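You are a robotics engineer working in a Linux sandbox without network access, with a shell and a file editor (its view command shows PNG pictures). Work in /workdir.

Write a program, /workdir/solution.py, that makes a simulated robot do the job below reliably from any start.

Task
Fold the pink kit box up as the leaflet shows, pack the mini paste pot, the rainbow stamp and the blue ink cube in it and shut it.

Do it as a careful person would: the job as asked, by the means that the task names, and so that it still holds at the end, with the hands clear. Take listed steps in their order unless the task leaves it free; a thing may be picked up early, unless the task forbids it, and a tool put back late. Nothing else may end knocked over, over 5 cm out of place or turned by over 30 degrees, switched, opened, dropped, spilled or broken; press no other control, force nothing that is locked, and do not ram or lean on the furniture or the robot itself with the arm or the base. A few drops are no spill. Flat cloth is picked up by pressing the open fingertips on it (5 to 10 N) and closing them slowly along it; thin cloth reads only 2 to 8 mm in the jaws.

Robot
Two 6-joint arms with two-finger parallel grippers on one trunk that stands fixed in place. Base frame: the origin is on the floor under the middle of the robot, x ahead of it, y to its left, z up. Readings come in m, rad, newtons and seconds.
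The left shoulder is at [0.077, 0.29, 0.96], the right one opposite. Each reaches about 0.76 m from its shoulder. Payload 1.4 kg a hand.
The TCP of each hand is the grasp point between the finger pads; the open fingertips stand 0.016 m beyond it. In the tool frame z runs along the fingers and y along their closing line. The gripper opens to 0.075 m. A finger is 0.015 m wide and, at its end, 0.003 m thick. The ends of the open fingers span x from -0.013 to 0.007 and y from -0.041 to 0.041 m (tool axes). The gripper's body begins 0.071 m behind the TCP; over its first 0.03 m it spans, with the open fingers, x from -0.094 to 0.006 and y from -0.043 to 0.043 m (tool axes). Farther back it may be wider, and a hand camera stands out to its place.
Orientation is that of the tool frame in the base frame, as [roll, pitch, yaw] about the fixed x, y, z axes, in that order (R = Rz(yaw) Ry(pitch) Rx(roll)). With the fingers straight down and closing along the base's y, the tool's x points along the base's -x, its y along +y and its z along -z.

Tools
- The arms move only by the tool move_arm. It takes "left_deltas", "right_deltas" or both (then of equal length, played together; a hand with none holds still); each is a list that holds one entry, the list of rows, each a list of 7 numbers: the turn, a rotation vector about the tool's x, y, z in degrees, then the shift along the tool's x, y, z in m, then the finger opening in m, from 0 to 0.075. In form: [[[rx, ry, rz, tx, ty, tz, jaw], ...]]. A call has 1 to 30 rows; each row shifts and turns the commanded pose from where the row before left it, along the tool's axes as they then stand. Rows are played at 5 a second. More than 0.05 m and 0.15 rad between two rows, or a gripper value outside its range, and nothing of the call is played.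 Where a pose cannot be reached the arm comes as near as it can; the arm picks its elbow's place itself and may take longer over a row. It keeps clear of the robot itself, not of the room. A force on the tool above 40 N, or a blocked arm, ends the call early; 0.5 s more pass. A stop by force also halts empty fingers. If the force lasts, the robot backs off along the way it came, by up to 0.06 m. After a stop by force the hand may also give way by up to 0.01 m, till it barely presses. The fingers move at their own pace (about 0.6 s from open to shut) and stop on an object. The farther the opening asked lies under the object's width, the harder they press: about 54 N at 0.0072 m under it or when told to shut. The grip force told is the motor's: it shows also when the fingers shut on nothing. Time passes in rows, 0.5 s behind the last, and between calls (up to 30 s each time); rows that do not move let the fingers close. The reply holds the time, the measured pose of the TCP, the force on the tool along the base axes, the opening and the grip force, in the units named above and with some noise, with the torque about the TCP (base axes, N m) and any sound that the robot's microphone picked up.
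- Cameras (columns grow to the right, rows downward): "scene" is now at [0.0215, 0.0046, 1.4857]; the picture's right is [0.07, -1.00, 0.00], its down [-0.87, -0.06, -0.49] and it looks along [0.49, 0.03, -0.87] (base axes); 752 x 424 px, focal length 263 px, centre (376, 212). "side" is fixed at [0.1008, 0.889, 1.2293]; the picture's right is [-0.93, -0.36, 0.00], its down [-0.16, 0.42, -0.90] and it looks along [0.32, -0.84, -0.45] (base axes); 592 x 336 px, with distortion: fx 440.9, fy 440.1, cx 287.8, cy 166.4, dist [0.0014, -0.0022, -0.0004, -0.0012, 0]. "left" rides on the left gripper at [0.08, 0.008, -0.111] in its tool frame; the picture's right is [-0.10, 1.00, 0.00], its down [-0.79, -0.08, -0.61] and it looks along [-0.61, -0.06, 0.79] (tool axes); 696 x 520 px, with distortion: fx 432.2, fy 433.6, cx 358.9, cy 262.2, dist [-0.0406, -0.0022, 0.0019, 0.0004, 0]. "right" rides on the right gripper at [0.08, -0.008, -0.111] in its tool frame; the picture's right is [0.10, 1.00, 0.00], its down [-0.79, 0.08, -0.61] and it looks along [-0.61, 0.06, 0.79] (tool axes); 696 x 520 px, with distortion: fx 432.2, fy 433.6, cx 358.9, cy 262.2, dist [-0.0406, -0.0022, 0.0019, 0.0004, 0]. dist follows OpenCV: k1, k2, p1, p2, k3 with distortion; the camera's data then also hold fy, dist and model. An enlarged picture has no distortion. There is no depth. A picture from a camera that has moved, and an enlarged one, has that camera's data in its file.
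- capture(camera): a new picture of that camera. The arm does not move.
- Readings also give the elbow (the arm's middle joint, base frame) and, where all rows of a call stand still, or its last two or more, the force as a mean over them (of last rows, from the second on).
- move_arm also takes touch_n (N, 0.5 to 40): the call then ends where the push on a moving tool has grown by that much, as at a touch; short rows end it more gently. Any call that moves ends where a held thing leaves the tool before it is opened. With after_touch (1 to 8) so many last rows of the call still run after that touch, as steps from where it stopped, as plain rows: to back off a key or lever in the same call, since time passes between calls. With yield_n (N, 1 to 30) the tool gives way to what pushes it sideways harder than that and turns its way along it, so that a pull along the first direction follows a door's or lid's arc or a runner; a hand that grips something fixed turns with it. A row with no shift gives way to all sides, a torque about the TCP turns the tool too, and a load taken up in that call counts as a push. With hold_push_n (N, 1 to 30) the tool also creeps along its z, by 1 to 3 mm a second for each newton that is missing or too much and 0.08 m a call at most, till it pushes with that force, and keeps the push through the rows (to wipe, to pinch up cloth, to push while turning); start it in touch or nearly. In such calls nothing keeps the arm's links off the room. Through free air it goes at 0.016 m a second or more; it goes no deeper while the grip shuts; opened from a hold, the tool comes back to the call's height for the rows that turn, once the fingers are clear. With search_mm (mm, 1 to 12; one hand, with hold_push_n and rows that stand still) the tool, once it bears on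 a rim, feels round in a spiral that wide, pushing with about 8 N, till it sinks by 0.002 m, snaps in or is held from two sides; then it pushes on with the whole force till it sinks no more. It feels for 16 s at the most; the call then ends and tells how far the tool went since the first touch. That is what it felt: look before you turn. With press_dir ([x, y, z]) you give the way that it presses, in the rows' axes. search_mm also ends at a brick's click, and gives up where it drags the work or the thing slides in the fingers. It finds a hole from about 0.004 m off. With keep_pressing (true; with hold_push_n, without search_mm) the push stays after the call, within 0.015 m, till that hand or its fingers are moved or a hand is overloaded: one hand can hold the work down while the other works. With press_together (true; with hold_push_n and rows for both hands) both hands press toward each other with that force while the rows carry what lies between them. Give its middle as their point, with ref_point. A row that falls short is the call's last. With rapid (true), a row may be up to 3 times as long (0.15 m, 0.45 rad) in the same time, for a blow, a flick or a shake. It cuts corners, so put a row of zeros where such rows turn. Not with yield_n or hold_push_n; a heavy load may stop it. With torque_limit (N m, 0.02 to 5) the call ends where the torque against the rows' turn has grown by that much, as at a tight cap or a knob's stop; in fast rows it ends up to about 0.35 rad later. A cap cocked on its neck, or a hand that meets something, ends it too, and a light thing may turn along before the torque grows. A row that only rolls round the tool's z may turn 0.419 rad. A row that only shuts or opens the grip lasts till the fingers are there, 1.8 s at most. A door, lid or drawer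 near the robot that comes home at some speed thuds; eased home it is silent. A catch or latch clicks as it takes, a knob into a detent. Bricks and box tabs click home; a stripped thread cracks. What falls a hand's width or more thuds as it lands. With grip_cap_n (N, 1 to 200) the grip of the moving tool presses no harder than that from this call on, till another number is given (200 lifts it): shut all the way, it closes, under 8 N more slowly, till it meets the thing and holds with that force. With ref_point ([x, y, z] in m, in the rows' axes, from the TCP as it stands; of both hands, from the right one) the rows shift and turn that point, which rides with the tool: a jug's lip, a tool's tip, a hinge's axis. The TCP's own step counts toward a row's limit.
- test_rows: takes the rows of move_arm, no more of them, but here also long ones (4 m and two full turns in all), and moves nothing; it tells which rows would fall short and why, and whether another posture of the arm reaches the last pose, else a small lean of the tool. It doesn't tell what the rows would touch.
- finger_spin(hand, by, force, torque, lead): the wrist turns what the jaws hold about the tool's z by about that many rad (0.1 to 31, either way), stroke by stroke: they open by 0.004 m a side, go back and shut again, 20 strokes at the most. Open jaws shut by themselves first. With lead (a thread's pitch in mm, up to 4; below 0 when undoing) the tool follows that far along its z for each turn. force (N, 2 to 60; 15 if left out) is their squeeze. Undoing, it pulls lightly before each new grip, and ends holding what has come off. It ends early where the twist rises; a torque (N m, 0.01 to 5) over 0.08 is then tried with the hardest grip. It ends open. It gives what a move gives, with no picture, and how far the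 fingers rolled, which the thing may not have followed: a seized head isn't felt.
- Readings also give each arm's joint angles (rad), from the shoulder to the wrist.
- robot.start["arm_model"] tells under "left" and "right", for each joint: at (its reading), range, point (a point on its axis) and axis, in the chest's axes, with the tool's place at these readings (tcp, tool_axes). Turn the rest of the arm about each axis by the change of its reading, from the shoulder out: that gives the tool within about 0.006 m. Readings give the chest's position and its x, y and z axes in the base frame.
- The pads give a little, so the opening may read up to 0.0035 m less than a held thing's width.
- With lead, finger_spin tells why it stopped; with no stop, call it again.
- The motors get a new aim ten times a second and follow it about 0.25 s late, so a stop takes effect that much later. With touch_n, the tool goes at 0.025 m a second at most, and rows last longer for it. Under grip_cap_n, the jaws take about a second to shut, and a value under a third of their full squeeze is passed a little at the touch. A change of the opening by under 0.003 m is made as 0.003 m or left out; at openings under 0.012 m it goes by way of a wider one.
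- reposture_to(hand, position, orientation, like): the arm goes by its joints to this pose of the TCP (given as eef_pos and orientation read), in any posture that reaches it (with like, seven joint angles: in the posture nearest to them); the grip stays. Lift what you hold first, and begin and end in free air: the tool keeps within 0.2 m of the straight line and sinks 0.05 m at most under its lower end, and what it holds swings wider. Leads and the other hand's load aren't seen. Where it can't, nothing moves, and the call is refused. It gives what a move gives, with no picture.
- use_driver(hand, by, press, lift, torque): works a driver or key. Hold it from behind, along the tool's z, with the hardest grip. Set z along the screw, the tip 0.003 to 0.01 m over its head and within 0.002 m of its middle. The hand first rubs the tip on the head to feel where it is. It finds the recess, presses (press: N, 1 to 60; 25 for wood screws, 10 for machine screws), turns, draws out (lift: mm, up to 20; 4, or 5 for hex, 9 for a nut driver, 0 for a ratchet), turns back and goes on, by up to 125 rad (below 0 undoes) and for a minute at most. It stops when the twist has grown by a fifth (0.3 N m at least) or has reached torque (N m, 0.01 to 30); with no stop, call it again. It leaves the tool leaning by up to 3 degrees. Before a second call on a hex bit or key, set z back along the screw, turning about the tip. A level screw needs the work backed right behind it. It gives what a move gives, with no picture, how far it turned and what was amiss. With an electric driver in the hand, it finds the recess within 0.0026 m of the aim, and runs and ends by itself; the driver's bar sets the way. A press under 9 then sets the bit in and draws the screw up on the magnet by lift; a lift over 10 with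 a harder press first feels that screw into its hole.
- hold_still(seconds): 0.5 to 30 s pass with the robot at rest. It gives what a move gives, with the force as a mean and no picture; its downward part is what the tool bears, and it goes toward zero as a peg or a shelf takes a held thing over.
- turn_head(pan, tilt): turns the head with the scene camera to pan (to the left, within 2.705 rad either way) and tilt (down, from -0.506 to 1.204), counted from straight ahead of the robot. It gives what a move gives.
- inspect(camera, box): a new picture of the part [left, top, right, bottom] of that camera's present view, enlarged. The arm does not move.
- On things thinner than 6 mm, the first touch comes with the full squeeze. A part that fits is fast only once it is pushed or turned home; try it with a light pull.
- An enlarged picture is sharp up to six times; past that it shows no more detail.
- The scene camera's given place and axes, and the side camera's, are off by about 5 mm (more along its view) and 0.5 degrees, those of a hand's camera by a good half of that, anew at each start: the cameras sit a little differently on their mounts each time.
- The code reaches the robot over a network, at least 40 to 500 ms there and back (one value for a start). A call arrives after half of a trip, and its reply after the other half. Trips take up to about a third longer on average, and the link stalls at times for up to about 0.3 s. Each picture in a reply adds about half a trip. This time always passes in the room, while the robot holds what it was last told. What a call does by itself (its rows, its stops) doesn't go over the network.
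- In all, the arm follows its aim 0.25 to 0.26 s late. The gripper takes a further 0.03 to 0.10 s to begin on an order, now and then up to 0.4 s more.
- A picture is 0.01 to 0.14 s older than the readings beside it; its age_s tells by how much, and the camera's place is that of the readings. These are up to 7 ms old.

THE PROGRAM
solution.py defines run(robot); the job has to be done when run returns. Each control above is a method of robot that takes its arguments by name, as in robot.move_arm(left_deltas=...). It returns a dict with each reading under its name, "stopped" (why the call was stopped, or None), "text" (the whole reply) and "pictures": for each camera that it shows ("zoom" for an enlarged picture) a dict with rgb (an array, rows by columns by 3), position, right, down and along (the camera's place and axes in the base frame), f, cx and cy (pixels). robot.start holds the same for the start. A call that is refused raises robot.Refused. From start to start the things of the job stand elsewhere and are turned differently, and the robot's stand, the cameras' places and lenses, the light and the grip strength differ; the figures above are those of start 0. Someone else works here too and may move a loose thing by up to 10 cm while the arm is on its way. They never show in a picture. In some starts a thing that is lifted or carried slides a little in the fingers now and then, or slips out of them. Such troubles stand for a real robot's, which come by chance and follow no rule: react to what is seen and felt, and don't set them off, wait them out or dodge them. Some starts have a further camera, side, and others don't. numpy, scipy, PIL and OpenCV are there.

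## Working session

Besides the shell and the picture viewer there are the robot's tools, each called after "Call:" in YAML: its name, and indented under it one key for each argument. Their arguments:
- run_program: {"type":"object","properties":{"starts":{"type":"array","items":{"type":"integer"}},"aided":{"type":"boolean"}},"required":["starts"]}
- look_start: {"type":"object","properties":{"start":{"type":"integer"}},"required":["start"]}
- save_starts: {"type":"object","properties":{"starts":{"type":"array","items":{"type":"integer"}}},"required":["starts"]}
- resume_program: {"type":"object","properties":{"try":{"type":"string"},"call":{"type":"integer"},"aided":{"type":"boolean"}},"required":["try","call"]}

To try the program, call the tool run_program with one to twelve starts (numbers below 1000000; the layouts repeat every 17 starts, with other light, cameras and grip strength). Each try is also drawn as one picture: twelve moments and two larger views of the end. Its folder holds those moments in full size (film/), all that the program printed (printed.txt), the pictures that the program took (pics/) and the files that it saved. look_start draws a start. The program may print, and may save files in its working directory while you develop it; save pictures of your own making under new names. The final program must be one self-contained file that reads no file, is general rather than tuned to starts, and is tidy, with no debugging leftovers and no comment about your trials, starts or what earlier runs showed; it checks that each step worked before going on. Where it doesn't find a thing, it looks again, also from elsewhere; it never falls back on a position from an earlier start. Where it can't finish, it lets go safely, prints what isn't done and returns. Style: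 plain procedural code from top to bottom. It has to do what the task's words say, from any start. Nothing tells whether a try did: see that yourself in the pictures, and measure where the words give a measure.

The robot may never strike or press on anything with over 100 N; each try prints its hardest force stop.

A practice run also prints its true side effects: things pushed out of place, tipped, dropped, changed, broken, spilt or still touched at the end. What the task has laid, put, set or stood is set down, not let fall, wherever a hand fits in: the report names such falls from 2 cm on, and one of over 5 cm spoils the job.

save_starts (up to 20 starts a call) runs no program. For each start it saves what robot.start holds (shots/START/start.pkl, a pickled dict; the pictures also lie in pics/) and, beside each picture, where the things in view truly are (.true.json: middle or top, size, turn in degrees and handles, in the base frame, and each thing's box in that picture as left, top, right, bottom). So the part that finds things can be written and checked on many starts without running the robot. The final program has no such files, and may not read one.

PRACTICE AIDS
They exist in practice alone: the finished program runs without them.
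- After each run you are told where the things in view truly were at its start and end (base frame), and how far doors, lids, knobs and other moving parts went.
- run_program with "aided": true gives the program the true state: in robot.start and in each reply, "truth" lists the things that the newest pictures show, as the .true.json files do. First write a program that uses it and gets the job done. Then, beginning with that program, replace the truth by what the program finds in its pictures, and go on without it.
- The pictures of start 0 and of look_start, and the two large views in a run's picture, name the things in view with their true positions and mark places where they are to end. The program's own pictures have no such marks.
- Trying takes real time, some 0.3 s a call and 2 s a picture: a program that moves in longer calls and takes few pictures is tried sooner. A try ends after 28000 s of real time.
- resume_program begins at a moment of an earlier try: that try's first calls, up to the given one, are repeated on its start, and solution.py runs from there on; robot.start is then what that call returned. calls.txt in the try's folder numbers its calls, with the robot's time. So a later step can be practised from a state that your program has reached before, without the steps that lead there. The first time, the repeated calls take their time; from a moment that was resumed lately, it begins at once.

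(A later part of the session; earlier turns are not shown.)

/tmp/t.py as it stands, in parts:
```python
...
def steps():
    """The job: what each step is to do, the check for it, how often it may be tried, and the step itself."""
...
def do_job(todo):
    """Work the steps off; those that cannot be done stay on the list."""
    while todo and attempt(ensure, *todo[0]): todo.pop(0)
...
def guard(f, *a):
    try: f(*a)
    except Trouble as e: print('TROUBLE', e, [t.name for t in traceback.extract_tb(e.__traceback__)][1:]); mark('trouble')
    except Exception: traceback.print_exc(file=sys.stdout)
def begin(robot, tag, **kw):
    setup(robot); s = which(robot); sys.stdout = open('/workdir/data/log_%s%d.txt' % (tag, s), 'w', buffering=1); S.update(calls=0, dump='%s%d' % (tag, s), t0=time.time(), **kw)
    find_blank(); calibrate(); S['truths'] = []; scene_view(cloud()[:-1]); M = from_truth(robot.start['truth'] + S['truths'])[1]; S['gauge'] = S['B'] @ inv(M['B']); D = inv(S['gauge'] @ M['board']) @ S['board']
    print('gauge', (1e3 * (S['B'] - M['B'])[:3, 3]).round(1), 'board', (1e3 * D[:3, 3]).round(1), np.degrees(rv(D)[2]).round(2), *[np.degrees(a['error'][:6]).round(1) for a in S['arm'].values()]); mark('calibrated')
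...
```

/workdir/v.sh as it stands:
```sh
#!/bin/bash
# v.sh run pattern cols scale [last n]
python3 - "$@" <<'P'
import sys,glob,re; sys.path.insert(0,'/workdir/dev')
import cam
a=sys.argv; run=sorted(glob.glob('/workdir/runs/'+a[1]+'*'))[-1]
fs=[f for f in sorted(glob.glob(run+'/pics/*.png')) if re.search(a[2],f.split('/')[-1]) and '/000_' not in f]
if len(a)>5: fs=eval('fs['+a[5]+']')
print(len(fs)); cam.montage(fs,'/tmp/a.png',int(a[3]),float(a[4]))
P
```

View /tmp/a.png

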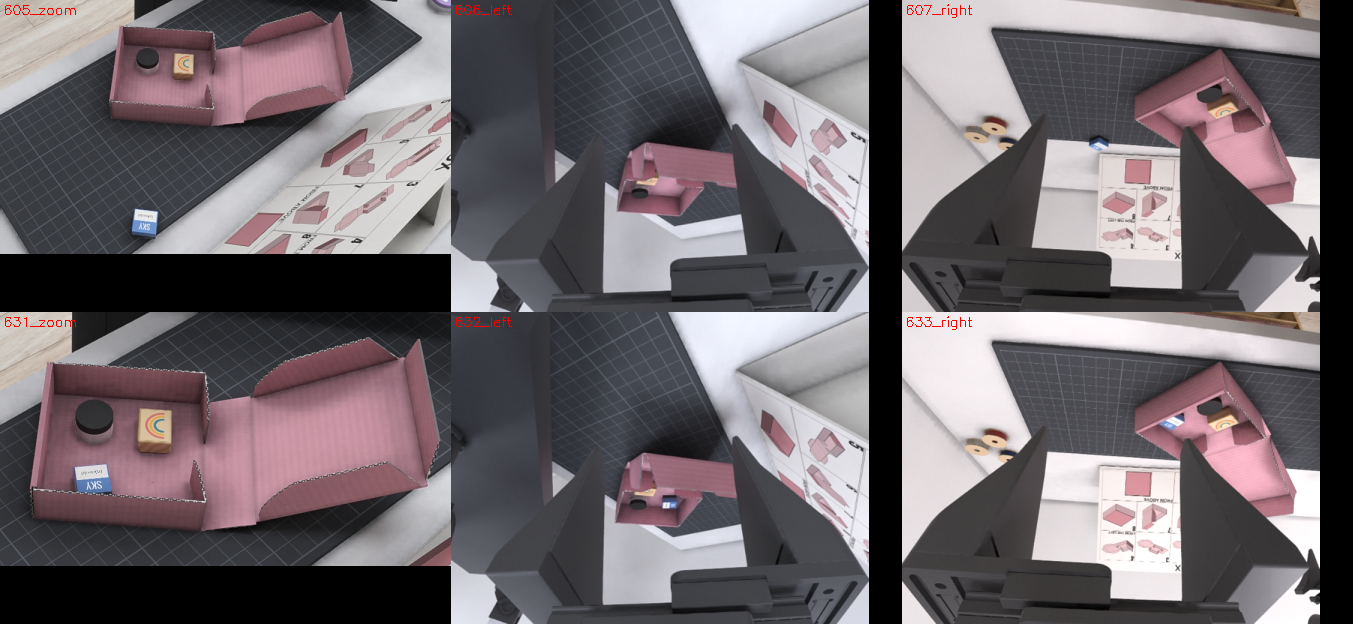

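```bash
cd /workdir; cat dev/act.py; grep -h prefold data/log_m*.txt data/log_l*.txt | sort | uniq -c | head -40
```

```text
# ---- moves -----------------------------------------------------------------------------
REST = {'left': poses(turns(Z, -65) @ turns(Y, -20) @ DOWN, np.array([0.25, 0.44, 0.95])), 'right': poses(turns(Z, 45) @ turns(Y, -28) @ DOWN, np.array([0.31, -0.27, 0.98]))}
BALL = np.array([0.001, 0, 0.0125])  # the middle of the shut fingers' end
def posture(h, G):
    return ik(S['arm'][h], G, postures(h, G))
def clearance(h, Q, jaw, near, rival, shy=0, least=-1):
    """How freely the arm stands at each of the joint angles Q; it stops short once some are under `least`."""
    G = fk(S['arm'][h], Q); balls = arm_balls(h, G, jaw); fixed = np.minimum(room_gap(h, G, balls, shy), balls[:, TIPS, 2].min(1) - S['board'][2, 3] - 0.004)
    if (fixed < least).any(): return fixed
    clear, away = gaps(G, balls, jaw, near, rival).T
    return np.minimum.reduce([fixed + np.maximum(0, fixed - 0.003), clear, away / 2 - 0.007])
def detours(h, q, *around):
    """Free postures near the joint angles q."""
    a = S['arm'][h]; M = fk(a, q); R = M[:3, :3]; home = Y * np.sign(a['point'][0, 1])
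    C = [poses(turn, M[:3, 3] + up * Z + aside * home - back * R[:, 2]) for aside, back in ((0, 0), (0, 0.05), (0.12, 0)) for up in (0, 0.05, 0.11, 0.18) for turn in (R, R @ Rv(rv(R.T @ DOWN) / 2))]
    Q = np.vstack([postures(h, np.array(C[2:] + [REST[h]])), q + np.random.default_rng(0).normal(size=(80, 6)) * [0.35, 0.3, 0.3, 0.3, 0.3, 0.4]]); Q = Q[margin(a, Q, 'safe') > 0.07]
    return list(Q[clearance(h, Q, *around) > 0.015][:30])
def free_way(h, G, *around):
    """Joint angles that lead through free air to the pose G, by way of other postures where something stands between."""
    a = S['arm'][h]
    nodes = [a['aim'], posture(h, G)]; ends = clearance(h, np.array(nodes), *around); known = {}
    def price(i, j):
        if (i, j) not in known:
            Q = joint_path([nodes[i], nodes[j]], 0.04); own = (ends - 0.002 + 0.02 * np.maximum(0, cdist(Q, nodes[:2], 'chebyshev') - 0.2)).min(1); least = np.minimum(0.003, own)
            clear = clearance(h, Q, *around, least); known[i, j] = 200 * max(0, (np.minimum(0.02, own) - clear).max()) if (clear >= least).all() else np.inf
        return known[i, j]
    way, score = [0, 1], price(0, 1)
    if score > 0:
        nodes += detours(h, nodes[0], *around); n = len(nodes); nodes += detours(h, nodes[1], *around); far = cdist(*[np.array(nodes) * [2, 2, 2, 1, 1, 0.5]] * 2, 'chebyshev') + 0.1; score += far[0, 1]
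        ways = [[0, i, 1] for i in range(2, len(nodes))] + [[0, i, j, 1] for i in range(2, n) for j in range(n, len(nodes))]
        for w in sorted(ways, key=lambda w: far[w[:-1], w[1:]].sum()):
            total = far[w[:-1], w[1:]].sum()
            for i, j in [(w[0], w[1]), (w[-2], w[-1]), (w[1], w[2])][:len(w) - 1]:
                if total < score: total += price(i, j)
            if total < score: way, score = w, total
    if score == np.inf: note('ends', ends, len(nodes)); raise Trouble('the %s hand finds no free way' % h)
    return [nodes[i] for i in way[1:]]
def travel(h, G, jaw=None):
    """Swing to the pose G; if the robot finds the way too near its body, take a wider one."""
    a = S['arm'][h]; jaw = a['jaw'] if jaw is None else jaw; around = max(jaw, gap(h) * (jaw == a['jaw'])), cloud(), rival_of(h)
    for shy in (0, 0.012, 0.025):
        way = free_way(h, G, *around, shy)
        if jaw < a['jaw'] - 0.003: grip(h, jaw)
        try: return swing(h, way, jaw)
        except Trouble as trouble:
            if 'body' not in str(trouble) or shy > 0.02: raise
def leave(h):
    """Draw a hand away from the box along the freest straight line."""
    A = aim(h); jaw = S['arm'][h]['jaw']; near = cloud(); a, b, d = grid([-0.8, -0.4, 0, 0.4, 0.8], [-0.8, -0.4, 0, 0.4, 0.8], [0.05, 0.08])
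    way = np.c_[a, b, -np.ones(len(a))] @ A[:3, :3].T; way = unit(np.vstack([way, way + Z])) * np.r_[d, d][:, None]
    G = moved(A, way[:, None] * np.array([0.15, 0.3, 0.5, 0.75, 1])[:, None]); clear = hand_gap(G, jaw, near[np.linalg.norm(near - A[:3, 3], axis=1) < 0.25])
    cost = (np.maximum(0, [0.004, 0.006, 0.01, 0.015, 0.025] - clear) * [600, 400, 200, 100, 100]).sum(1) + np.where(way[:, 2] < 0, np.inf, 0) + 0.3 * np.tile(np.hypot(a, b), 2)
    i, score = best(h, G[:, 2:], jaw, cost, near, -0.01)
    line(**{h: G[i if score < np.inf else (cost + 30 * np.maximum(0, 0.05 - room(h, G).min(1))).argmin(), -1]})
def resting_now(h):
    return np.abs(aim(h) - REST[h]).max() < 0.01
def rest(h):
    """Bring a hand to its place beside the work."""
    if not resting_now(h): travel(h, REST[h], 0.075 * (hand_gap(aim(h), 0.075, cloud()) > 0.01) or None)
def view_poses(h, target, far):
    """Poses from which a hand's camera sees a point past its fingers, and the way that it then looks."""
    R = stances(49)[0]; mount = S['arm'][h]['mount']; way = R @ unit(mount[:3, :3] @ [0, -0.25, 1])
    return poses(R, target - far * way, mount[:3, 3]), way
def view(h, target):
    """Look at a point from aslant with a hand's camera."""
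    G, way = view_poses(h, target, 0.3); cost = 10 * np.abs(0.85 + way[:, 2]) + 0.2 * np.abs(postures(h, G) - S['arm'][h]['aim']).max(1)
    travel(h, G[choose('look', h, G[:, None], 0.075, cost, need=0.03)], 0.075)
    return look(h)
def look_again(name, h, most=0.02):
    """Look from close by; gives the shift that a plan for this panel or thing needs."""
    was = panel(name); seen = look(h); off = np.linalg.norm(tf(panel(name), DOTS[name]) - tf(was, DOTS[name]), axis=1).max()
    if name in SIZES and name not in seen: lose(name); raise Trouble('the %s is not to be seen' % name)
    if off > most: raise Trouble('the %s lies %.0f mm from where it was expected' % (name, 1000 * off))
    return panel(name) @ inv(was)
def bear(h, push, way):
    """Add to a hand's push until its fingertip has truly come as far along `way` as it is aimed."""
    for _ in range(4):
        short = -miss(h) @ way
        if abs(short) < 0.001: break
        push = push + way * np.clip(200 * short + 0.5 * np.sign(short), -2, 2); press(h, push)
def press(h, push=(0, 0, 0), rows=2):
    """Push without moving, or stop pushing."""
    line(**{h: [aim(h)] * rows}, push={h: push})
# ---- holding the box down with shut fingers ---------------------------------------------------
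def pin_spots(name, backing=None):
    """Poses in which shut fingers stand on a flat panel, and their cost; with `backing`, their shank touches that side's top edge."""
    R, lean = stances(49); at, out, along = crease(name); G = poses(R, at + (CARD / 2 + 0.003) * Z, BALL); steps = np.arange(-2, 3) * 0.025
    s, r, k = grid(np.arange(-4, 5) * 0.016, [0], range(len(R))) if backing else grid(steps, steps if name == 'floor' else [0.02, 0.028], range(len(R))); k = k.astype(int)
    if backing:
        side = tf(fold(backing, min(86, S['ang'][backing] + 3)), DOTS[backing]); _, out, along = crease(backing)
        for _ in range(9): G = moved(G, hand_gap(G, 0, side)[:, None] * out)
    G = moved(G[k], s[:, None] * along + r[:, None] * out); cost = lean[k] / 40 + 6 * np.hypot(s, r)
    if backing: cost[hand_gap(G, 0, side[(side[:, 2] > 0.048) & (np.abs(side[:, 1]) < 0.072)]) > 0.0015] = np.inf
    return panel(name) @ G, cost
def pin_plan(h, spots, rival, near):
    """Where shut fingers best hold a panel down, clear of the other arm's coming motion."""
    G, cost = spots; away = nearest(tf(G, [-0.03, 0, -0.11]), rival[::3, :3])
    cost = cost + 25 * np.maximum(0, 0.17 - away) + np.where((on_board(tf(G, TIP)) > 0.012) & may_push(h, G, -18 * Z), 0, np.inf)
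    G = np.stack([moved(G, 0.075 * Z), G], 1); i, score = best(h, G, 0, cost, near, rival=rival)
    return G[i], score
def with_pin(hands, G, jaw, cost, near, states=(), name='floor', backing=None):
    """The best of the motions G that leaves the other hand room to hold a panel: score, hand, index and the other hand's poses."""
    found = (np.inf, None, 0, None); body = tf(G[:, G.shape[1] // 2], [-0.044, 0, -0.15])[:, 1] - S['B'][1, 3]
    spots = pin_spots(name, backing); around = [cloud([name]), np.vstack([cloud([name, backing], *s) for s in [state(), *states]])]
    for h in hands:
        across = np.maximum(0, 0.15 + body * (1 if h == 'right' else -1)); tried = set()
        for shy in (2, 12, 40):
            i, score = best(h, G, jaw, cost + shy * across, near, 0.002, [], 30); score -= shy * across[i]
            if score >= found[0] or i in tried: continue
            P, more = pin_plan(other(h), spots, swept(h, G[i], jaw), around); tried.add(i)
            if score + more < found[0]: found = (score + more, h, i, P)
    return found
def pin(h, G, force=16):
    """Set shut fingers down at G and press."""
    line(**{h: moved(G, 0.008 * Z)}, step=0.02); settle(h, 0.002); line(**{h: G}, step=0.004); press(h, -force * Z, 3)
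def unpin(h):
    press(h, rows=3); line(**{h: moved(aim(h), 0.075 * Z)}, step=0.02)
# ---- holding the box by a panel -----------------------------------------------------------------
def pinches(name, along, depth, slant):
    """Grips on a panel's faces, in the flat frame: `along` its crease, `depth` from it, fingers at a slant; both ways round."""
    at, out, axis = crease(name); along, depth, slant, flip = grid(along, depth, slant, [0, 180]); R = turns(Z, slant) @ np.array([axis, Z, -out]).T @ turns(Z, flip)
    return poses(R, at + along[:, None] * axis + depth[:, None] * out), along, slant
def wall_grips(name):
    """Grips over a wall's top edge, and their cost."""
    G, along, slant = pinches(name, np.arange(-0.06, 0.061, 0.015), [0.036], np.arange(-50, 51, 10))
    return moved(G, 0.0023 * Z * (name == 'front wall')), np.abs(slant) / 40 + 8 * np.abs(along)
def hold_motions(name, states, grips):
    """Motions that take a panel as it now is and bring it through the states, and the points that they have to keep clear of."""
    states = [state()] + states; G = panel_path(name, states) @ grips[:, None]
    return np.concatenate([backed(G[:, :1], 0.05), G], 1), [cloud(FRONT if name in FRONT else [name], *s) for s in states[:1] + states]
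def can_follow(h, states):
    """Whether a hand can keep its present grip through these states of the box."""
    name, held = S['held'][h]; G, near = hold_motions(name, states, held[None])
    return best(h, G[:, 1:], 0.006, 0, near[1:], 0.001)[1] < 6
def took(h, name):
    """Note how a hand, as it truly stands, holds a panel."""
    a = S['arm'][h]; a.update(aim=a['q'], push=np.zeros(3))
    if gap(h) < 0.0005: S['held'].pop(h, None); raise Trouble('the %s hand holds nothing of the %s' % (h, name))
    G = inv(panel(name)) @ aim(h); y = Z * np.sign(G[2, 1])
    S['held'][h] = (name, poses(Rv(np.cross(G[:3, 1], y)) @ G[:3, :3], np.r_[G[:2, 3], CARD / 2 + 0.0023 * (name == 'front wall')]))
def grasp(h, name, G, jaw=0.03):
    """Take a panel by its faces at G, as corrected by a look from close by."""
    travel(h, backed(G, 0.045), jaw); G = look_again(name, h) @ G
    line(**{h: backed(G, 0.032)}); settle(h, 0.0015); line(**{h: G}, step=0.007); settle(h, 0.0015); grip(h, 0, 200); took(h, name); rep(h, 'held')
def hold(wall, states, hands=H, y=None):
    """Have a wall in a grip that can bring the box through the states; a grip that will not do is changed."""
    for h in list(S['held']):
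        if can_follow(h, states): return h
        let_go(h); rest(h); look(h)
    grips, cost = wall_grips(wall); G, near = hold_motions(wall, states, grips)
    if y is not None: cost = cost + 25 * np.abs(grips[:, 1, 3] - y)
    (i, score), h = min([(best(h, G, 0.012, cost, near, 0.002, []), h) for h in hands], key=lambda plan: plan[0][1]); note('hold', wall, h, score)
    if score == np.inf: raise Trouble('no hand finds a grip on the ' + wall)
    rest(other(h)); grasp(h, wall, G[i, 1])
    return h
def follow(states, push={}):
    """Bring the box through the states with the hands that hold it."""
    ways = {h: [] for h in S['held']}
    for B, ang in states:
        n = int((max(abs(ang[k] - S['ang'][k]) for k in ang) + apart(B, S['B'])[1]) / 8) + 1
        steps = [(between(S['B'], B, t), {k: S['ang'][k] * (1 - t) + ang[k] * t for k in ang}) for t in np.arange(1, n + 1) / n]
        for h, (name, held) in S['held'].items(): ways[h] += list(panel_path(name, steps) @ held)
        S['B'], S['ang'] = B, dict(ang)
    line(step=0.012, turn=4, push=push, **ways)
    for h in ways:
        if gap(h) < 0.0005: raise Trouble('the %s has slipped out of the %s hand' % (S['held'].pop(h)[0], h))
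def let_go(h):
    """Set the box down unless the other hand has it, open the fingers and draw back."""
    if len(S['held']) == 1 and lifted(): attempt(follow, [state(lying())])
    S['held'].pop(h, None); press(h); grip(h, 0.024); leave(h)
      1 prefold left side left right side 2.751 68
      1 prefold right side right left side 1.719 68
      1 prefold right side right left side 1.813 68
      1 prefold right side right left side 1.832 68
      1 prefold right side right left side 1.845 68
      1 prefold right side right left side 1.856 68
      1 prefold right side right left side 2.079 68
```

```bash
cd /workdir; cat dev/all.txt; ls runs/082_start3072/pics | grep zoom.png | tr '\n' ' '; ./v.sh 082_start3072 'zoom' 6 0.3 3:39
```

```text
def mark(w): print('+',end='')
for s in eval(sys.argv[1]):
    fake(s); S['verbose']=len(sys.argv)>2; t=time.time(); print('--',s,end=' '); S['tries']=2
    try: rest('left'); rest('right'); do_job(steps())
    except Trouble as e: print('TROUBLE',e)
    print('%.0fs'%(time.time()-t), S['rows'])
006_zoom.png 039_zoom.png 073_zoom.png 074_zoom.png 084_zoom.png 110_zoom.png 136_zoom.png 143_zoom.png 159_zoom.png 164_zoom.png 177_zoom.png 199_zoom.png 206_zoom.png 220_zoom.png 226_zoom.png 238_zoom.png 256_zoom.png 261_zoom.png 275_zoom.png 280_zoom.png 301_zoom.png 306_zoom.png 315_zoom.png 336_zoom.png 342_zoom.png 360_zoom.png 366_zoom.png 377_zoom.png 400_zoom.png 407_zoom.png 423_zoom.png 429_zoom.png 438_zoom.png 461_zoom.png 467_zoom.png 486_zoom.png 491_zoom.png 503_zoom.png 524_zoom.png 531_zoom.png 551_zoom.png 556_zoom.png 565_zoom.png 587_zoom.png 593_zoom.png 616_zoom.png 622_zoom.png 635_zoom.png 657_zoom.png 663_zoom.png 681_zoom.png 687_zoom.png 698_zoom.png 718_zoom.png 725_zoom.png 746_zoom.png 751_zoom.png 763_zoom.png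 783_zoom.png 789_zoom.png 811_zoom.png 816_zoom.png 824_zoom.png 846_zoom.png 852_zoom.png 870_zoom.png 875_zoom.png 883_zoom.png 904_zoom.png 36
```

View /tmp/a.png

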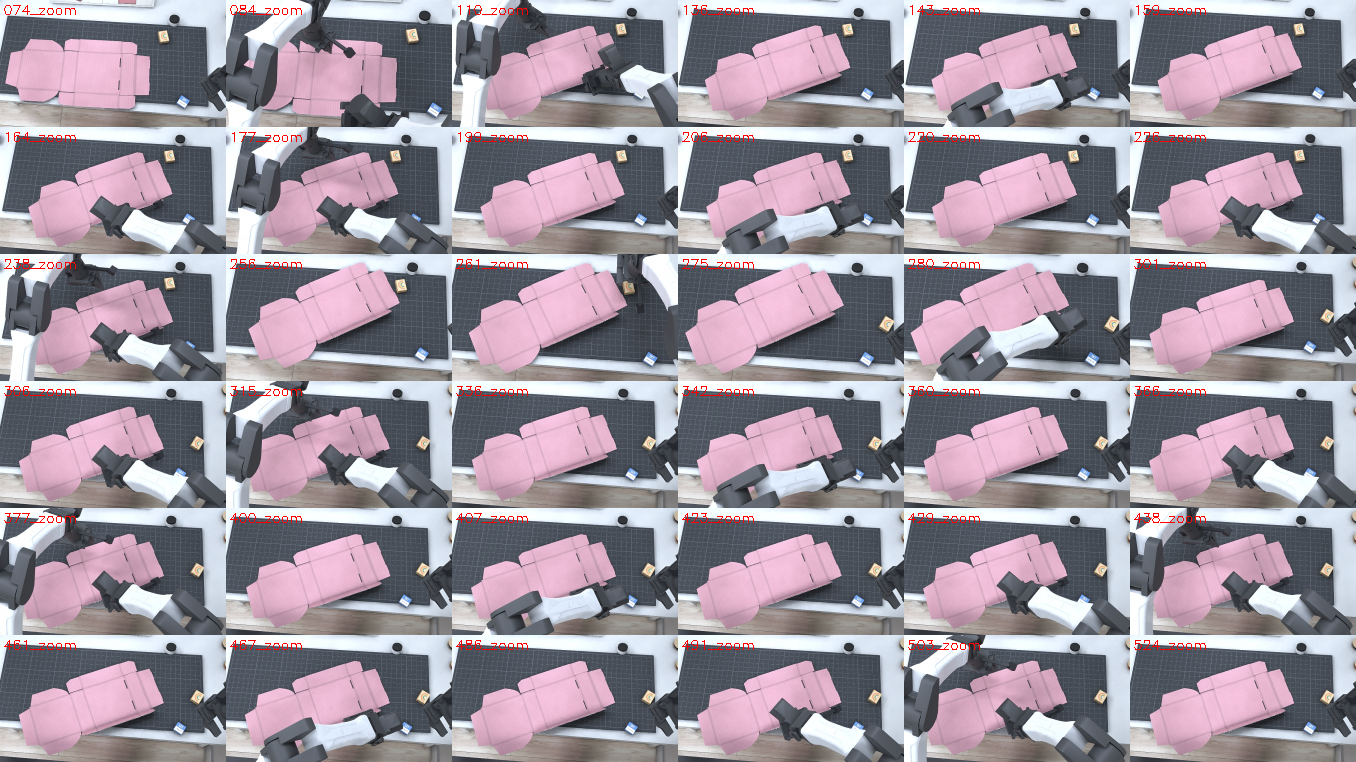

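```bash
cd /workdir; ./mk.sh <<'E'
def run(robot):
    guard(lambda: (begin(robot, 'p', reps=['raised', 'down', 'bent', 'placed']), do_job([steps()[0][:2] + (4,) + steps()[0][3:]])))
E
sed -n 1,144p dev/ctl.py
```

```text
# ---- driving the soft arms ---------------------------------------------------------------
BAND = np.radians([0.28, 1.0, 0.75, 0.6, 0.5, 0.45])  # how far friction keeps each joint from its command
PLAY = np.radians([0.11, 0.06, 0.03, 0.04, 0.06, 0.03])
FLEX = np.radians([0, 0.045, 0.03, 0.25, 0.4, 0])
STIFF = np.array([75, 75, 75, 11, 10, 8.])
def sag(a, q):
    """How far the links hang from their motors under their own weight."""
    M, P, A = chain(a, q); middles = np.array([*(P[1:4] + P[2:5]) / 2, P[5], tf(M, [-0.04, 0, -0.09])]); weights = np.array([14.4, 9.6, 4.6, 3.9, 6.9])
    torque = np.array([0] + [np.cross(weights[j - 1:] @ (middles[j - 1:] - P[j]), -Z) @ A[j] for j in range(1, 6)])
    return FLEX * torque + np.radians([0, 0, 0, 0.1, 0.07, 0.1]) * np.tanh(torque / 0.08)
def setup(robot):
    """Start the record of what is known."""
    S.update(robot=robot, arm={h: make_arm(robot.start, h) for h in H}, held={}, things={}, lie=dict.fromkeys(SIZES, 0), missing=set(SIZES), lost=set(), aloft=set(), dazzled=set(), carrying=False, seen=dict(FLAT), heard='', locked=False, again=0)
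    S['balance'] = {c: white_balance(robot.start['pictures'][c]['rgb']) for c in ('scene', *H)}; take(robot.start, H)
    for h, a in S['arm'].items(): a.update(up=BAND + PLAY, down=-BAND - PLAY, jaw=min(0.075, gap(h)), mount=inv(read_pose(robot.start, h)) @ camera_pose(robot.start['pictures'][h]))
def read_pose(reply, h):
    return poses(Rotation.from_euler('xyz', reply[h + '_orientation']).as_matrix(), np.array(reply[h + '_eef_pos']))
def take(reply, stopped=()):
    """Take in a reply's readings; the hands that were stopped are now told to stay where they are."""
    S['r'] = reply
    for h, a in S['arm'].items():
        a['read'] = ik(a, read_pose(reply, h), np.array(reply[h + '_joint angles'])[JOINTS])
        if h in stopped: a['sent'] = a['read']
        q = a['read'] + misread(a, a['read']); a['cmd'] = a['sent'] + misread(a, a['sent']); a['sag'] = sag(a, q)
        a['give'] = a['sag'] - PLAY * np.clip(2 * (a['cmd'] - q) / BAND, -1, 1); a['q'] = q + a['give']
        if h in stopped: a.update(aim=a['q'], push=np.zeros(3))
def call(control, **arguments):
    """Use one of the robot's controls, and note the sounds in its reply."""
    try: reply = getattr(S['robot'], control)(**arguments)
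    except S['robot'].Refused as refusal: raise Trouble(refusal)
    S['heard'] += ' '.join(line for line in reply['text'].split('\n') if 'heard' in line); logcall(control, reply)
    return reply
def attempt(action, *arguments):
    """Do something that may fail; says whether it went well."""
    try: action(*arguments)
    except (Trouble, ValueError, LookupError) as trouble: print('Trouble:', trouble); note(*[t.name for t in traceback.extract_tb(trouble.__traceback__)][1:]); return False
    return True
def dwell(seconds):
    take(call('hold_still', seconds=seconds))
def here(h):
    """Where a hand truly is."""
    return fk(S['arm'][h], S['arm'][h]['q'])
def aim(h):
    """Where a hand is meant to be."""
    return fk(S['arm'][h], S['arm'][h]['aim'])
def miss(h):
    """How far a hand's fingertip is from where it is meant to be."""
    return tf(here(h), TIP) - tf(aim(h), TIP)
def lag(a):
    """How far each joint trails its command."""
    return a['cmd'] + a['sag'] - a['q']
def gap(h):
    return S['r'][h + '_finger_gap']
def shortened(rows):
    """The rows with others put between them wherever a step would be too long."""
    ways = {h: np.vstack([np.r_[S['arm'][h]['sent'], 0], r]) for h, r in rows.items()}; cuts = 1
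    for h, r in ways.items():
        G = fk(S['arm'][h], r[:, :6]); D = inv(G[:-1]) @ G[1:]
        cuts = np.maximum(cuts, np.maximum(np.linalg.norm(D[:, :3, 3], axis=1) / 0.045, np.linalg.norm(rv(D), axis=1) / 0.135).astype(int) + 1)
    return {h: np.array([np.r_[q, b[6]] for a, b, n in zip(r, r[1:], cuts) for q in np.linspace(a[:6], b[:6], n + 1)[1:]]) for h, r in ways.items()}
def play(rows, **options):
    """Play rows of six joint readings and an opening for each hand; go on where the robot stops because a grip has emptied."""
    while len(next(iter(rows.values()))):
        rows = shortened(rows); deltas = {}
        for h, r in rows.items():
            a = S['arm'][h]; G = fk(a, np.vstack([a['sent'], r[:30, :6]])); D = inv(G[:-1]) @ G[1:]
            deltas[h + '_deltas'] = [np.c_[np.degrees(rv(D)), D[:, :3, 3], np.clip(r[:30, 6], 0, 0.075)].tolist()]
        try: reply = call('move_arm', **deltas, **options)
        except Trouble:
            for h in rows: S['arm'][h]['aim'] = S['arm'][h]['q']
            raise
        why = str(reply['stopped'] or ''); short = [line for line in reply['text'].split('\n') if 'out of reach' in line]
        for h, r in rows.items(): S['arm'][h].update(sent=r[:30][-1, :6], jaw=r[:30][-1, 6])
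        if 'left the tool' in why and not S['carrying']:
            idle = {h: np.r_[a['sent'], a['jaw']][None] for h, a in S['arm'].items() if h not in rows}
            for h, a in S['arm'].items(): a['sent'] = ik(a, read_pose(reply, h), a['read'])
            take(reply); rows = {h: r[int(why.split('row ')[1].split()[0]) - 1:] for h, r in rows.items()}
            if idle: play(idle)
        elif why or short: take(reply, H if why else rows); raise Trouble(why + ' '.join(short))
        else: take(reply); rows = {h: r[30:] for h, r in rows.items()}
def send(commands, **options):
    """Send lists of (joint command, opening) to the hands."""
    n = max(len(c) for c in commands.values()); rows = {}
    for h, c in commands.items():
        a = S['arm'][h]; q, jaws = map(np.array, zip(*c, *c[-1:] * (n - len(c))))
        rows[h] = np.c_[np.clip(as_read(a, q), a['range'][:, 0] + 0.004, a['range'][:, 1] - 0.004), jaws]
    play(rows, **options)
def anchor(h):
    """Give a hand its command anew as a whole pose, should the steps sent no longer add up to it."""
    a = S['arm'][h]; G = fk(a, a['sent']); turn = Rotation.from_matrix(G[:3, :3]).as_euler('xyz'); note('ANCHOR', h, np.degrees(lag(a)).round(1))
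    take(call('reposture_to', hand=h, position=G[:3, 3].tolist(), orientation=turn.tolist(), like=np.insert(a['sent'], 2, 0).tolist())); note(np.degrees(lag(a)).round(1))
def grip(h, opening, newton=None):
    """Open or shut the fingers, with the force limited to `newton` from now on."""
    send({h: [(S['arm'][h]['cmd'], opening)]}, **({} if newton is None else {'grip_cap_n': newton}))
def tip_jacobian(a, q):
    """How the fingertip moves with each joint."""
    M, P, A = chain(a, q)
    return np.cross(A, tf(M, TIP) - P).T
def lead(a, path, push):
    """Joint commands for a joint path, led by the lag from friction and by the push to be exerted (one for the end, or one for each point)."""
    middle, half = (a['up'] + a['down']) / 2, (a['up'] - a['down']) / 2; push = np.array(push, float); out = []
    drag, last = (a['drag'], a['aim']) if a['push'].any() else (np.clip((lag(a) - middle) / half, -1, 1), a['q'])
    if push.ndim == 1: push = [a['push'] + (push - a['push']) * min(1, (k + 1) / min(3, len(path))) for k in range(len(path))]
    for q, force in zip(path, push):
        drag = np.clip(drag + (q - last) / (0.12 * half), -1, 1); last = q
        out.append(q - sag(a, q) + middle + drag * half + force @ tip_jacobian(a, q) / STIFF)
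    a.update(push=np.array(force), drag=drag, aim=path[-1])
    return out
def run_joints(paths, jaws={}, push={}):
    """Follow joint paths, with these openings and pushes."""
    send({h: list(zip(lead(S['arm'][h], p, push.get(h, [0, 0, 0])), np.broadcast_to(jaws.get(h, S['arm'][h]['jaw']), len(p)))) for h, p in paths.items()})
def swing(h, stops, jaw):
    """Go through free air by way of these joint angles, and learn from it how far each joint lags."""
    a = S['arm'][h]; path = joint_path([a['aim']] + list(stops)); run_joints({h: list(path)}, {h: jaw})
    if (np.abs(lag(a)) > 1.6 * BAND + 0.01).any() and not S['arm'][other(h)]['push'].any(): attempt(anchor, h)
    d = path[-1] - path[max(0, len(path) - 3)]; e = np.clip(lag(a), -2.5 * BAND, 2.5 * BAND)
    a['up'] = a['up'] + 0.25 * (e - a['up']) * (d > BAND); a['down'] = a['down'] + 0.25 * (e - a['down']) * (d < -BAND)
    short = np.maximum(0, BAND - (a['up'] - a['down'])) / 2; a['up'] = a['up'] + short; a['down'] = a['down'] - short
def joint_path(stops, step=0.08):
    """Joint angles in small steps through the stops, with a pause at each."""
    return np.vstack([np.vstack([np.linspace(a, b, int(np.abs(b - a).max() / step) + 2)[1:], b]) for a, b in zip(stops[:-1], stops[1:])])[:-1]
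def line(step=0.01, turn=5, jaws={}, push={}, **ways):
    """Straight moves of the fingertips through poses; both hands keep in step from pose to pose."""
    ways = {h: [aim(h)] + (w if isinstance(w, list) else [w]) for h, w in ways.items()}
    n = max(len(w) for w in ways.values()); ways = {h: w + w[-1:] * (n - len(w)) for h, w in ways.items()}
    cuts = [max(1, *[int(np.ceil(max(np.array(apart(w[k - 1], w[k], TIP)) / [step, turn]) - 1e-6)) for w in ways.values()]) for k in range(1, n)]; paths = {}
    for h, w in ways.items():
        a = S['arm'][h]; G = np.array([between(w[k], w[k + 1], i / cut, TIP) for k, cut in enumerate(cuts) for i in range(1, cut + 1)]); path = [a['aim']]
        for g in G: path.append(ik(a, g, path[-1]))
        paths[h] = np.array(path[1:])
        if np.abs(fk(a, paths[h]) - G).max() > 0.003 or margin(a, paths[h]).min() < min(0, margin(a, a['aim']) - 0.005): raise Trouble('the %s hand cannot reach so far' % h)
    run_joints(paths, jaws, push)
FEW_JOINTS = [[0], [1], [2], [3], [4], [0, 1], [0, 2], [0, 3], [1, 4], [2, 4], [3, 4], [1, 2], [1, 3], [2, 3], [0, 1, 2], [0, 1, 3], [0, 2, 3], [1, 2, 4], [1, 3, 4], [2, 3, 4]]
def settle(h, within=0.0008):
    """Bring the fingertip onto its aim, moving as few joints as will do."""
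    a = S['arm'][h]
    for _ in range(6):
        if np.linalg.norm(miss(h)) < within: break
        J = tip_jacobian(a, a['q']); e = a['aim'] - a['q']; tries = []
        for k in FEW_JOINTS:
            d = np.zeros(6); d[k] = np.linalg.solve(J[:, k].T @ J[:, k] + 0.0009 * np.eye(len(k)), 0.0009 * e[k] - miss(h) @ J[:, k])
            tries.append((np.sum((J @ d + miss(h)) ** 2) + 0.0009 * np.sum((d - e) ** 2) + np.sum((0.14 * BAND[k] * J[:, k]) ** 2), d))
        d = min(tries, key=lambda t: t[0])[1]; now = lag(a)
        send({h: [(a['q'] - a['sag'] + d + np.select([d > 0, d < 0], [np.maximum(now, 0.9 * a['up']), np.minimum(now, 0.9 * a['down'])], 0.6 * now), a['jaw'])]})
```

Call:
run_program:
  starts: [3072]
  aided: true

```text
start 3072: the program ran to its end; ended at 535 s after 280 calls; force stops 0; side effects: none; picture: runs/083_start3072/film.png
truly, at the start (base frame, m): pink kit box middle [0.413, 0.103, 0.739], turned 1.0 degrees; mini paste pot middle [0.65, -0.176, 0.748], turned -10.0 degrees; pink kit box inside top [0.413, 0.104, 0.74], turned 1.0 degrees; rainbow stamp middle [0.574, -0.135, 0.749], turned 14.0 degrees; blue ink cube middle [0.323, -0.214, 0.748], turned -120.0 degrees; pink kit box left side middle [0.306, 0.1, 0.739], turned to -0.0 degrees (shut 90.0, open 0.0); pink kit box left front ear middle [0.309, -0.011, 0.739], turned to -0.0 degrees (shut 90.0, open 0.0); pink kit box left back ear middle [0.303, 0.21, 0.739], turned to 0.0 degrees (shut 90.0, open 0.0); pink kit box front wall middle [0.415, -0.008, 0.739], turned to -0.0 degrees (shut 90.0, open 0.0); pink kit box back wall middle [0.41, 0.214, 0.739], turned to -0.0 degrees (shut 90.0, open 0.0); black project board middle [0.471, 0.091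, 0.734], turned -89.0 degrees; pink kit box wall top middle [0.416, -0.036, 0.739], turned to -0.0 degrees (shut 90.0, open 0.0); pink kit box inner wall middle [0.417, -0.064, 0.739], turned to 0.0 degrees (shut 90.0, open 0.0); pink kit box right side middle [0.52, 0.106, 0.739], turned to -0.0 degrees (shut 90.0, open 0.0); pink kit box left lid wing middle [0.309, 0.322, 0.739], turned to 0.0 degrees (shut 90.0, open 0.0); pink kit box right front ear middle [0.522, -0.006, 0.739], turned to -0.0 degrees (shut 90.0, open 0.0)
truly, at the end (base frame, m): pink kit box middle [0.41, 0.045, 0.739], turned 23.0 degrees; mini paste pot middle [0.65, -0.176, 0.748], turned -10.0 degrees; pink kit box inside top [0.41, 0.046, 0.74], turned 23.0 degrees; rainbow stamp middle [0.419, -0.276, 0.749], turned 61.0 degrees; blue ink cube middle [0.323, -0.214, 0.748], turned -120.0 degrees; pink kit box lid flap middle [0.284, 0.34, 0.739], turned to 0.0 degrees (shut 90.0, open 0.0); pink kit box left front ear middle [0.369, -0.094, 0.762], turned to -0.0 degrees (shut 90.0, open 0.0); pink kit box lid middle [0.325, 0.245, 0.739], turned to -0.9 degrees (shut 90.0, open 0.0); pink kit box right lid wing middle [0.413, 0.288, 0.74], turned to 1.4 degrees (shut 90.0, open 0.0); pink kit box left lid wing middle [0.233, 0.21, 0.739], turned to -0.0 degrees (shut 90.0, open 0.0); pink kit box inner wall middle [0.476, -0.108, 0.74], turned to -0.0 degrees (shut 90.0, open 0.0); pink kit box wall top middle [0.465, -0.082, 0.739], turned to -0.0 degrees (shut 90.0, open 0.0); pink kit box front wall middle [0.454, -0.056, 0.739], turned to 0.5 degrees (shut 90.0, open 0.0); pink kit box left side middle [0.325, 0.009, 0.762], turned to 62.2 degrees (shut 90.0, open 0.0); pink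 kit box back wall middle [0.367, 0.147, 0.739], turned to 0.7 degrees (shut 90.0, open 0.0); pink kit box left back ear middle [0.282, 0.11, 0.762], turned to 0.0 degrees (shut 90.0, open 0.0)
truly, parts that move: pink kit box left side turns from 90 (shut) to 0 (open) degrees: -0 at the start, -0 to 125.8 on the way, 62.2 at the end; pink kit box left front ear turns from 90 (shut) to 0 (open) degrees: -0 at the start, -0 to -0 on the way, -0 at the end; pink kit box left back ear turns from 90 (shut) to 0 (open) degrees: 0 at the start, 0 to 0 on the way, 0 at the end; pink kit box front wall turns from 90 (shut) to 0 (open) degrees: -0 at the start, -0 to 0.6 on the way, 0.5 at the end; pink kit box back wall turns from 90 (shut) to 0 (open) degrees: -0 at the start, -0.4 to 16 on the way, 0.7 at the end; pink kit box wall top turns from 90 (shut) to 0 (open) degrees: -0 at the start, -0 to -0 on the way, -0 at the end; pink kit box inner wall turns from 90 (shut) to 0 (open) degrees: 0 at the start, 0 to 0 on the way, -0 at the end; pink kit box right side turns from 90 (shut) to 0 (open) degrees: -0 at the start, -0 to 44.9 on the way, 19.9 at the end
```

```bash
cd /workdir; cat data/log_p12.txt | cut -c1-200; ls state | grep p12
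```

```text
ANCHOR right [ 0.3  1.6 -2.   1.9 -0.5  0.2]
[ 0.3  1.4 -1.6  1.4 -0.5  0.4]
board 0.586
LOOK 59 lr  B 0/0.0>0/0.0 
gauge [-2.   0.1 -0.2] board [-2.  -7.3 -0. ] 0.4 [-0.3  0.3  0.2  1.8 -1.1  0.8] [-0.2  0.7 -0.1 -0.  -0.4 -0.1]
OK calibrated 60  102s
== give both sides their first bend
lift 2.143
LOOK 67 r  B 0/0.1>0/0.0 
  up 82 4 1 2 g40.3 
  deep 83 -1 2 -1 g40.0 
  shut 85 0 0 0 g0.9 
  placed 90 5 1 3 g0.9 ls=73 B 5/1
prefold right side right left side 2.069 68
LOOK 96 l H B 4/0.6>1/1.2 
  raised 102 -19 -10 -4 g1.2 bw=14 ls=38 rs=42 rlw=9 B 13/12
  down 110 1 1 1 g0.9 ls=74 rs=21 B 1/1
bend 114
  bent 112 0 0 -2 g0.9 ls=113 rs=21 B 2/1
LOOK 122 lr  B 4/1.0>1/0.0 
== give both sides their first bend
hold left side left 0.0
LOOK 127 l  B 1/0.0>0/0.0 
  held 133 0 0 0 g1.2 
  placed 134 -1 0 0 g1.2 ls=75 rs=21 B 2/0
bend 126
  bent 136 0 -1 0 g1.2 ls=126 rs=21 B 2/0
LOOK 146 lr  B 1/0.4>1/0.0 
prefold right side right left side 0.888 68
LOOK 150 r  B 1/0.0>1/0.0 
  held 153 0 0 0 g1.2 
LOOK 158 l H B 2/0.1>1/0.8 
  raised 164 -8 -5 -11 g1.2 bw=14 ls=29 rs=40 B 8/6
  down 172 -1 -2 0 g1.2 ls=57 rs=13 B 3/1
bend 108
  bent 174 1 -3 0 g1.2 ls=108 rs=13 B 4/1
LOOK 184 lr  B 4/0.7>1/0.0 
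== give both sides their first bend
hold left side left 0.0
LOOK 189 l  B 0/0.1>0/0.0 
  held 199 0 0 0 g1.2 
  placed 200 -2 -2 0 g1.2 ls=75 rs=13 B 4/0
bend 126
  bent 202 0 -1 0 g1.2 ls=125 rs=13 B 2/0
LOOK 212 lr  B 2/0.1>1/0.0 
prefold right side right left side 0.896 68
LOOK 216 r  B 1/0.0>0/0.0 
  held 220 0 0 0 g1.2 
LOOK 225 l H B 1/0.0>1/0.5 
  raised 231 -13 -8 -13 g1.2 bw=15 ls=33 rs=44 rlw=8 B 11/9
  down 239 0 -2 0 g1.2 ls=64 rs=20 B 3/0
bend 108
  bent 241 2 -2 0 g1.2 ls=108 rs=20 B 3/1
LOOK 251 lr  B 4/0.7>1/0.0 
== give both sides their first bend
move rainbow stamp 0 right 1.187 18.0 [ 0.42 -0.28]
LOOK 255 r  B 1/0.1>0/0.1 
  grip 270 0 0 -2 g34.7 
low [15]
  put 274 0 0 1 g34.7 
LOOK 280 lr  B 0/0.1>1/0.0 
Trouble: could not give both sides their first bend
ensure
p12_60.pkl
```

```bash
cd /workdir; grep -H "raised" data/log_*.txt | sed 's/data.log_//' | cut -c1-110 | tail -70; grep -h "OK give both" data/log_[lm]*.txt | cut -c1-120
```

```text
5.txt:raised -11 -6 -9 F 1 1 3 g1 bw=13 ls=37 rbe=1 rlidw=28 rs=53 | box [0.41, 0.059, 0.803] 24.0 t53
5.txt:raised -1 0 -1 F -1 -2 -1 g1 bw=-11 fw=47 iw=1 lbe=83 lfe=80 ls=72 rbe=85 rfe=82 rs=75 | box [0.391, 0.0
e2.txt:  raised 143 -19 -10 -10 g1.2 
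e5.txt:  raised 138 -16 -8 -10 g1.2 
e6.txt:  raised 142 -12 -7 -10 g1.0 
f5.txt:  raised 326 0 0 0 g1.2 
g0.txt:  raised 119 -22 -12 -4 g1.1 
g0.txt:  raised 312 -1 -1 -1 g1.1 
g10.txt:  raised 155 -14 -7 -10 g1.1 
g10.txt:  raised 332 -1 -3 -4 g1.1 
g12.txt:  raised 98 -14 -7 -9 g1.1 
g12.txt:  raised 288 -3 -3 -2 g1.1 
g15.txt:  raised 112 -11 -5 -8 g1.1 
g15.txt:  raised 285 1 -1 -1 g1.1 
g2.txt:  raised 143 -19 -8 -5 g1.0 
g2.txt:  raised 322 1 0 -1 g1.0 
g8.txt:  raised 191 15 5 -6 g0.8 
g8.txt:  raised 378 0 0 -1 g0.8 
h0.txt:  raised 121 -21 -10 -8 g1.1 
h0.txt:  raised 296 -1 -1 -1 g1.1 
h10.txt:  raised 156 -13 -6 -11 g1.1 
h10.txt:  raised 335 0 0 -2 g1.1 
h12.txt:  raised 197 -15 -8 -7 g1.0 
h12.txt:  raised 374 0 0 -1 g1.0 
h14.txt:  raised 138 -17 -9 -8 g1.0 
h14.txt:  raised 322 1 -1 0 g1.0 
h15.txt:  raised 204 -14 -7 -9 g1.1 
h15.txt:  raised 382 -1 -1 -2 g1.1 
h5.txt:  raised 133 -14 -8 -12 g1.1 
h5.txt:  raised 318 -2 0 -1 g1.1 
h7.txt:  raised 151 12 4 -7 g1.1 
h7.txt:  raised 321 2 -1 -1 g1.1 
h8.txt:  raised 188 13 5 -6 g1.0 
h8.txt:  raised 343 -1 0 -1 g1.0 
j1.txt:  raised 149 14 3 -7 g1.0 
j1.txt:  raised 307 0 0 0 g1.0 
j11.txt:  raised 173 -20 -9 -11 g1.0 
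j11.txt:  raised 360 0 0 -1 g1.0 
j16.txt:  raised 143 -17 -11 -12 g0.9 
j16.txt:  raised 337 0 -1 1 g0.9 
j9.txt:  raised 145 12 3 -7 g1.0 
j9.txt:  raised 299 0 1 0 g1.0 
l0.txt:  raised 115 -16 -11 -11 g1.1 
l0.txt:  raised 290 0 -1 -1 g1.1 
l12.txt:  raised 98 -19 -10 -5 g1.1 
l12.txt:  raised 283 0 -1 -1 g1.1 
l14.txt:  raised 141 -18 -9 -7 g1.1 
l14.txt:  raised 321 1 1 -2 g1.1 
l15.txt:  raised 113 -14 -7 -7 g1.2 
l15.txt:  raised 288 0 -1 -1 g1.2 
m0.txt:  raised 117 -15 -12 -10 g1.2 
m0.txt:  raised 282 0 -1 -1 g1.2 
m2.txt:  raised 138 -20 -10 -3 g1.1 
m2.txt:  raised 325 1 -1 0 g1.1 
m7.txt:  raised 163 13 5 -8 g1.1 
m7.txt:  raised 328 2 0 1 g1.1 
p12.txt:  raised 102 -19 -10 -4 g1.2 bw=14 ls=38 rs=42 rlw=9 B 13/12
p12.txt:  raised 164 -8 -5 -11 g1.2 bw=14 ls=29 rs=40 B 8/6
p12.txt:  raised 231 -13 -8 -13 g1.2 bw=15 ls=33 rs=44 rlw=8 B 11/9
OK give both sides their first bend 133 ls=68 rs=27 rlw=3 305s
OK give both sides their first bend 115 ls=66 rs=24 rlw=2 283s
OK give both sides their first bend 158 ls=67 rs=26 rlw=5 316s
OK give both sides their first bend 129 ls=65 rs=30 rlw=18 276s
OK give both sides their first bend 135 ls=68 rs=27 rlw=3 298s
OK give both sides their first bend 155 ls=68 rs=25 rlw=3 359s
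OK give both sides their first bend 180 ls=33 llw=18 rs=83 375s
```

```bash
cd /workdir; ls runs/083_start3072/film | tr '\n' ' '; ls runs/083_start3072/pics | grep -v json | tr '\n' ' '; sed -n 95,112p runs/083_start3072/calls.txt | cut -c1-200
```

```text
00_0s.png 01_26s.png 02_59s.png 03_107s.png 04_151s.png 05_200s.png 06_242s.png 07_278s.png 08_327s.png 09_400s.png 10_458s.png 11_535s.png 000_left.png 000_right.png 000_scene.png 000_side.png 005_scene.png 006_zoom.png 008_left.png 011_left.png 014_left.png 016_left.png 019_left.png 021_left.png 024_left.png 027_left.png 029_left.png 032_left.png 035_left.png 039_zoom.png 042_right.png 044_right.png 047_right.png 049_right.png 052_right.png 054_right.png 057_right.png 060_right.png 063_right.png 066_right.png 068_right.png 072_zoom.png 073_zoom.png 074_left.png 075_right.png 076_zoom.png 084_zoom.png 085_right.png 112_scene.png 116_zoom.png 117_left.png 125_scene.png 134_scene.png 136_scene.png 144_zoom.png 145_left.png 146_right.png 150_zoom.png 151_left.png 160_scene.png 162_scene.png 170_zoom.png 171_left.png 172_right.png 175_zoom.png 176_right.png 184_zoom.png 185_left.png 192_scene.png 201_scene.png 203_scene.png 210_zoom.png 211_left.png 212_right.png 217_zoom.png 218_left.png 230_scene.png 232_scene.png 239_zoom.png 240_left.png 241_right.png 245_zoom.png 246_right.png 254_zoom.png 255_left.png 263_scene.png 271_scene.png 273_scene.png 280_zoom.png 281_left.png 282_right.png 285_zoom.png 286_right.png 310_zoom.png 311_left.png 312_right.png 95 216.6 s inspect
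96 216.8 s capture
97 219.1 s move_arm
98 219.9 s move_arm
99 220.7 s move_arm
100 221.8 s move_arm
101 223.1 s move_arm
102 227.5 s move_arm
103 227.6 s capture
104 230.3 s hold_still
105 232.8 s move_arm
106 234.0 s move_arm
107 235.4 s move_arm
108 242.1 s move_arm
109 244.1 s move_arm
110 246.7 s move_arm
111 246.8 s capture
112 249.6 s move_arm
```

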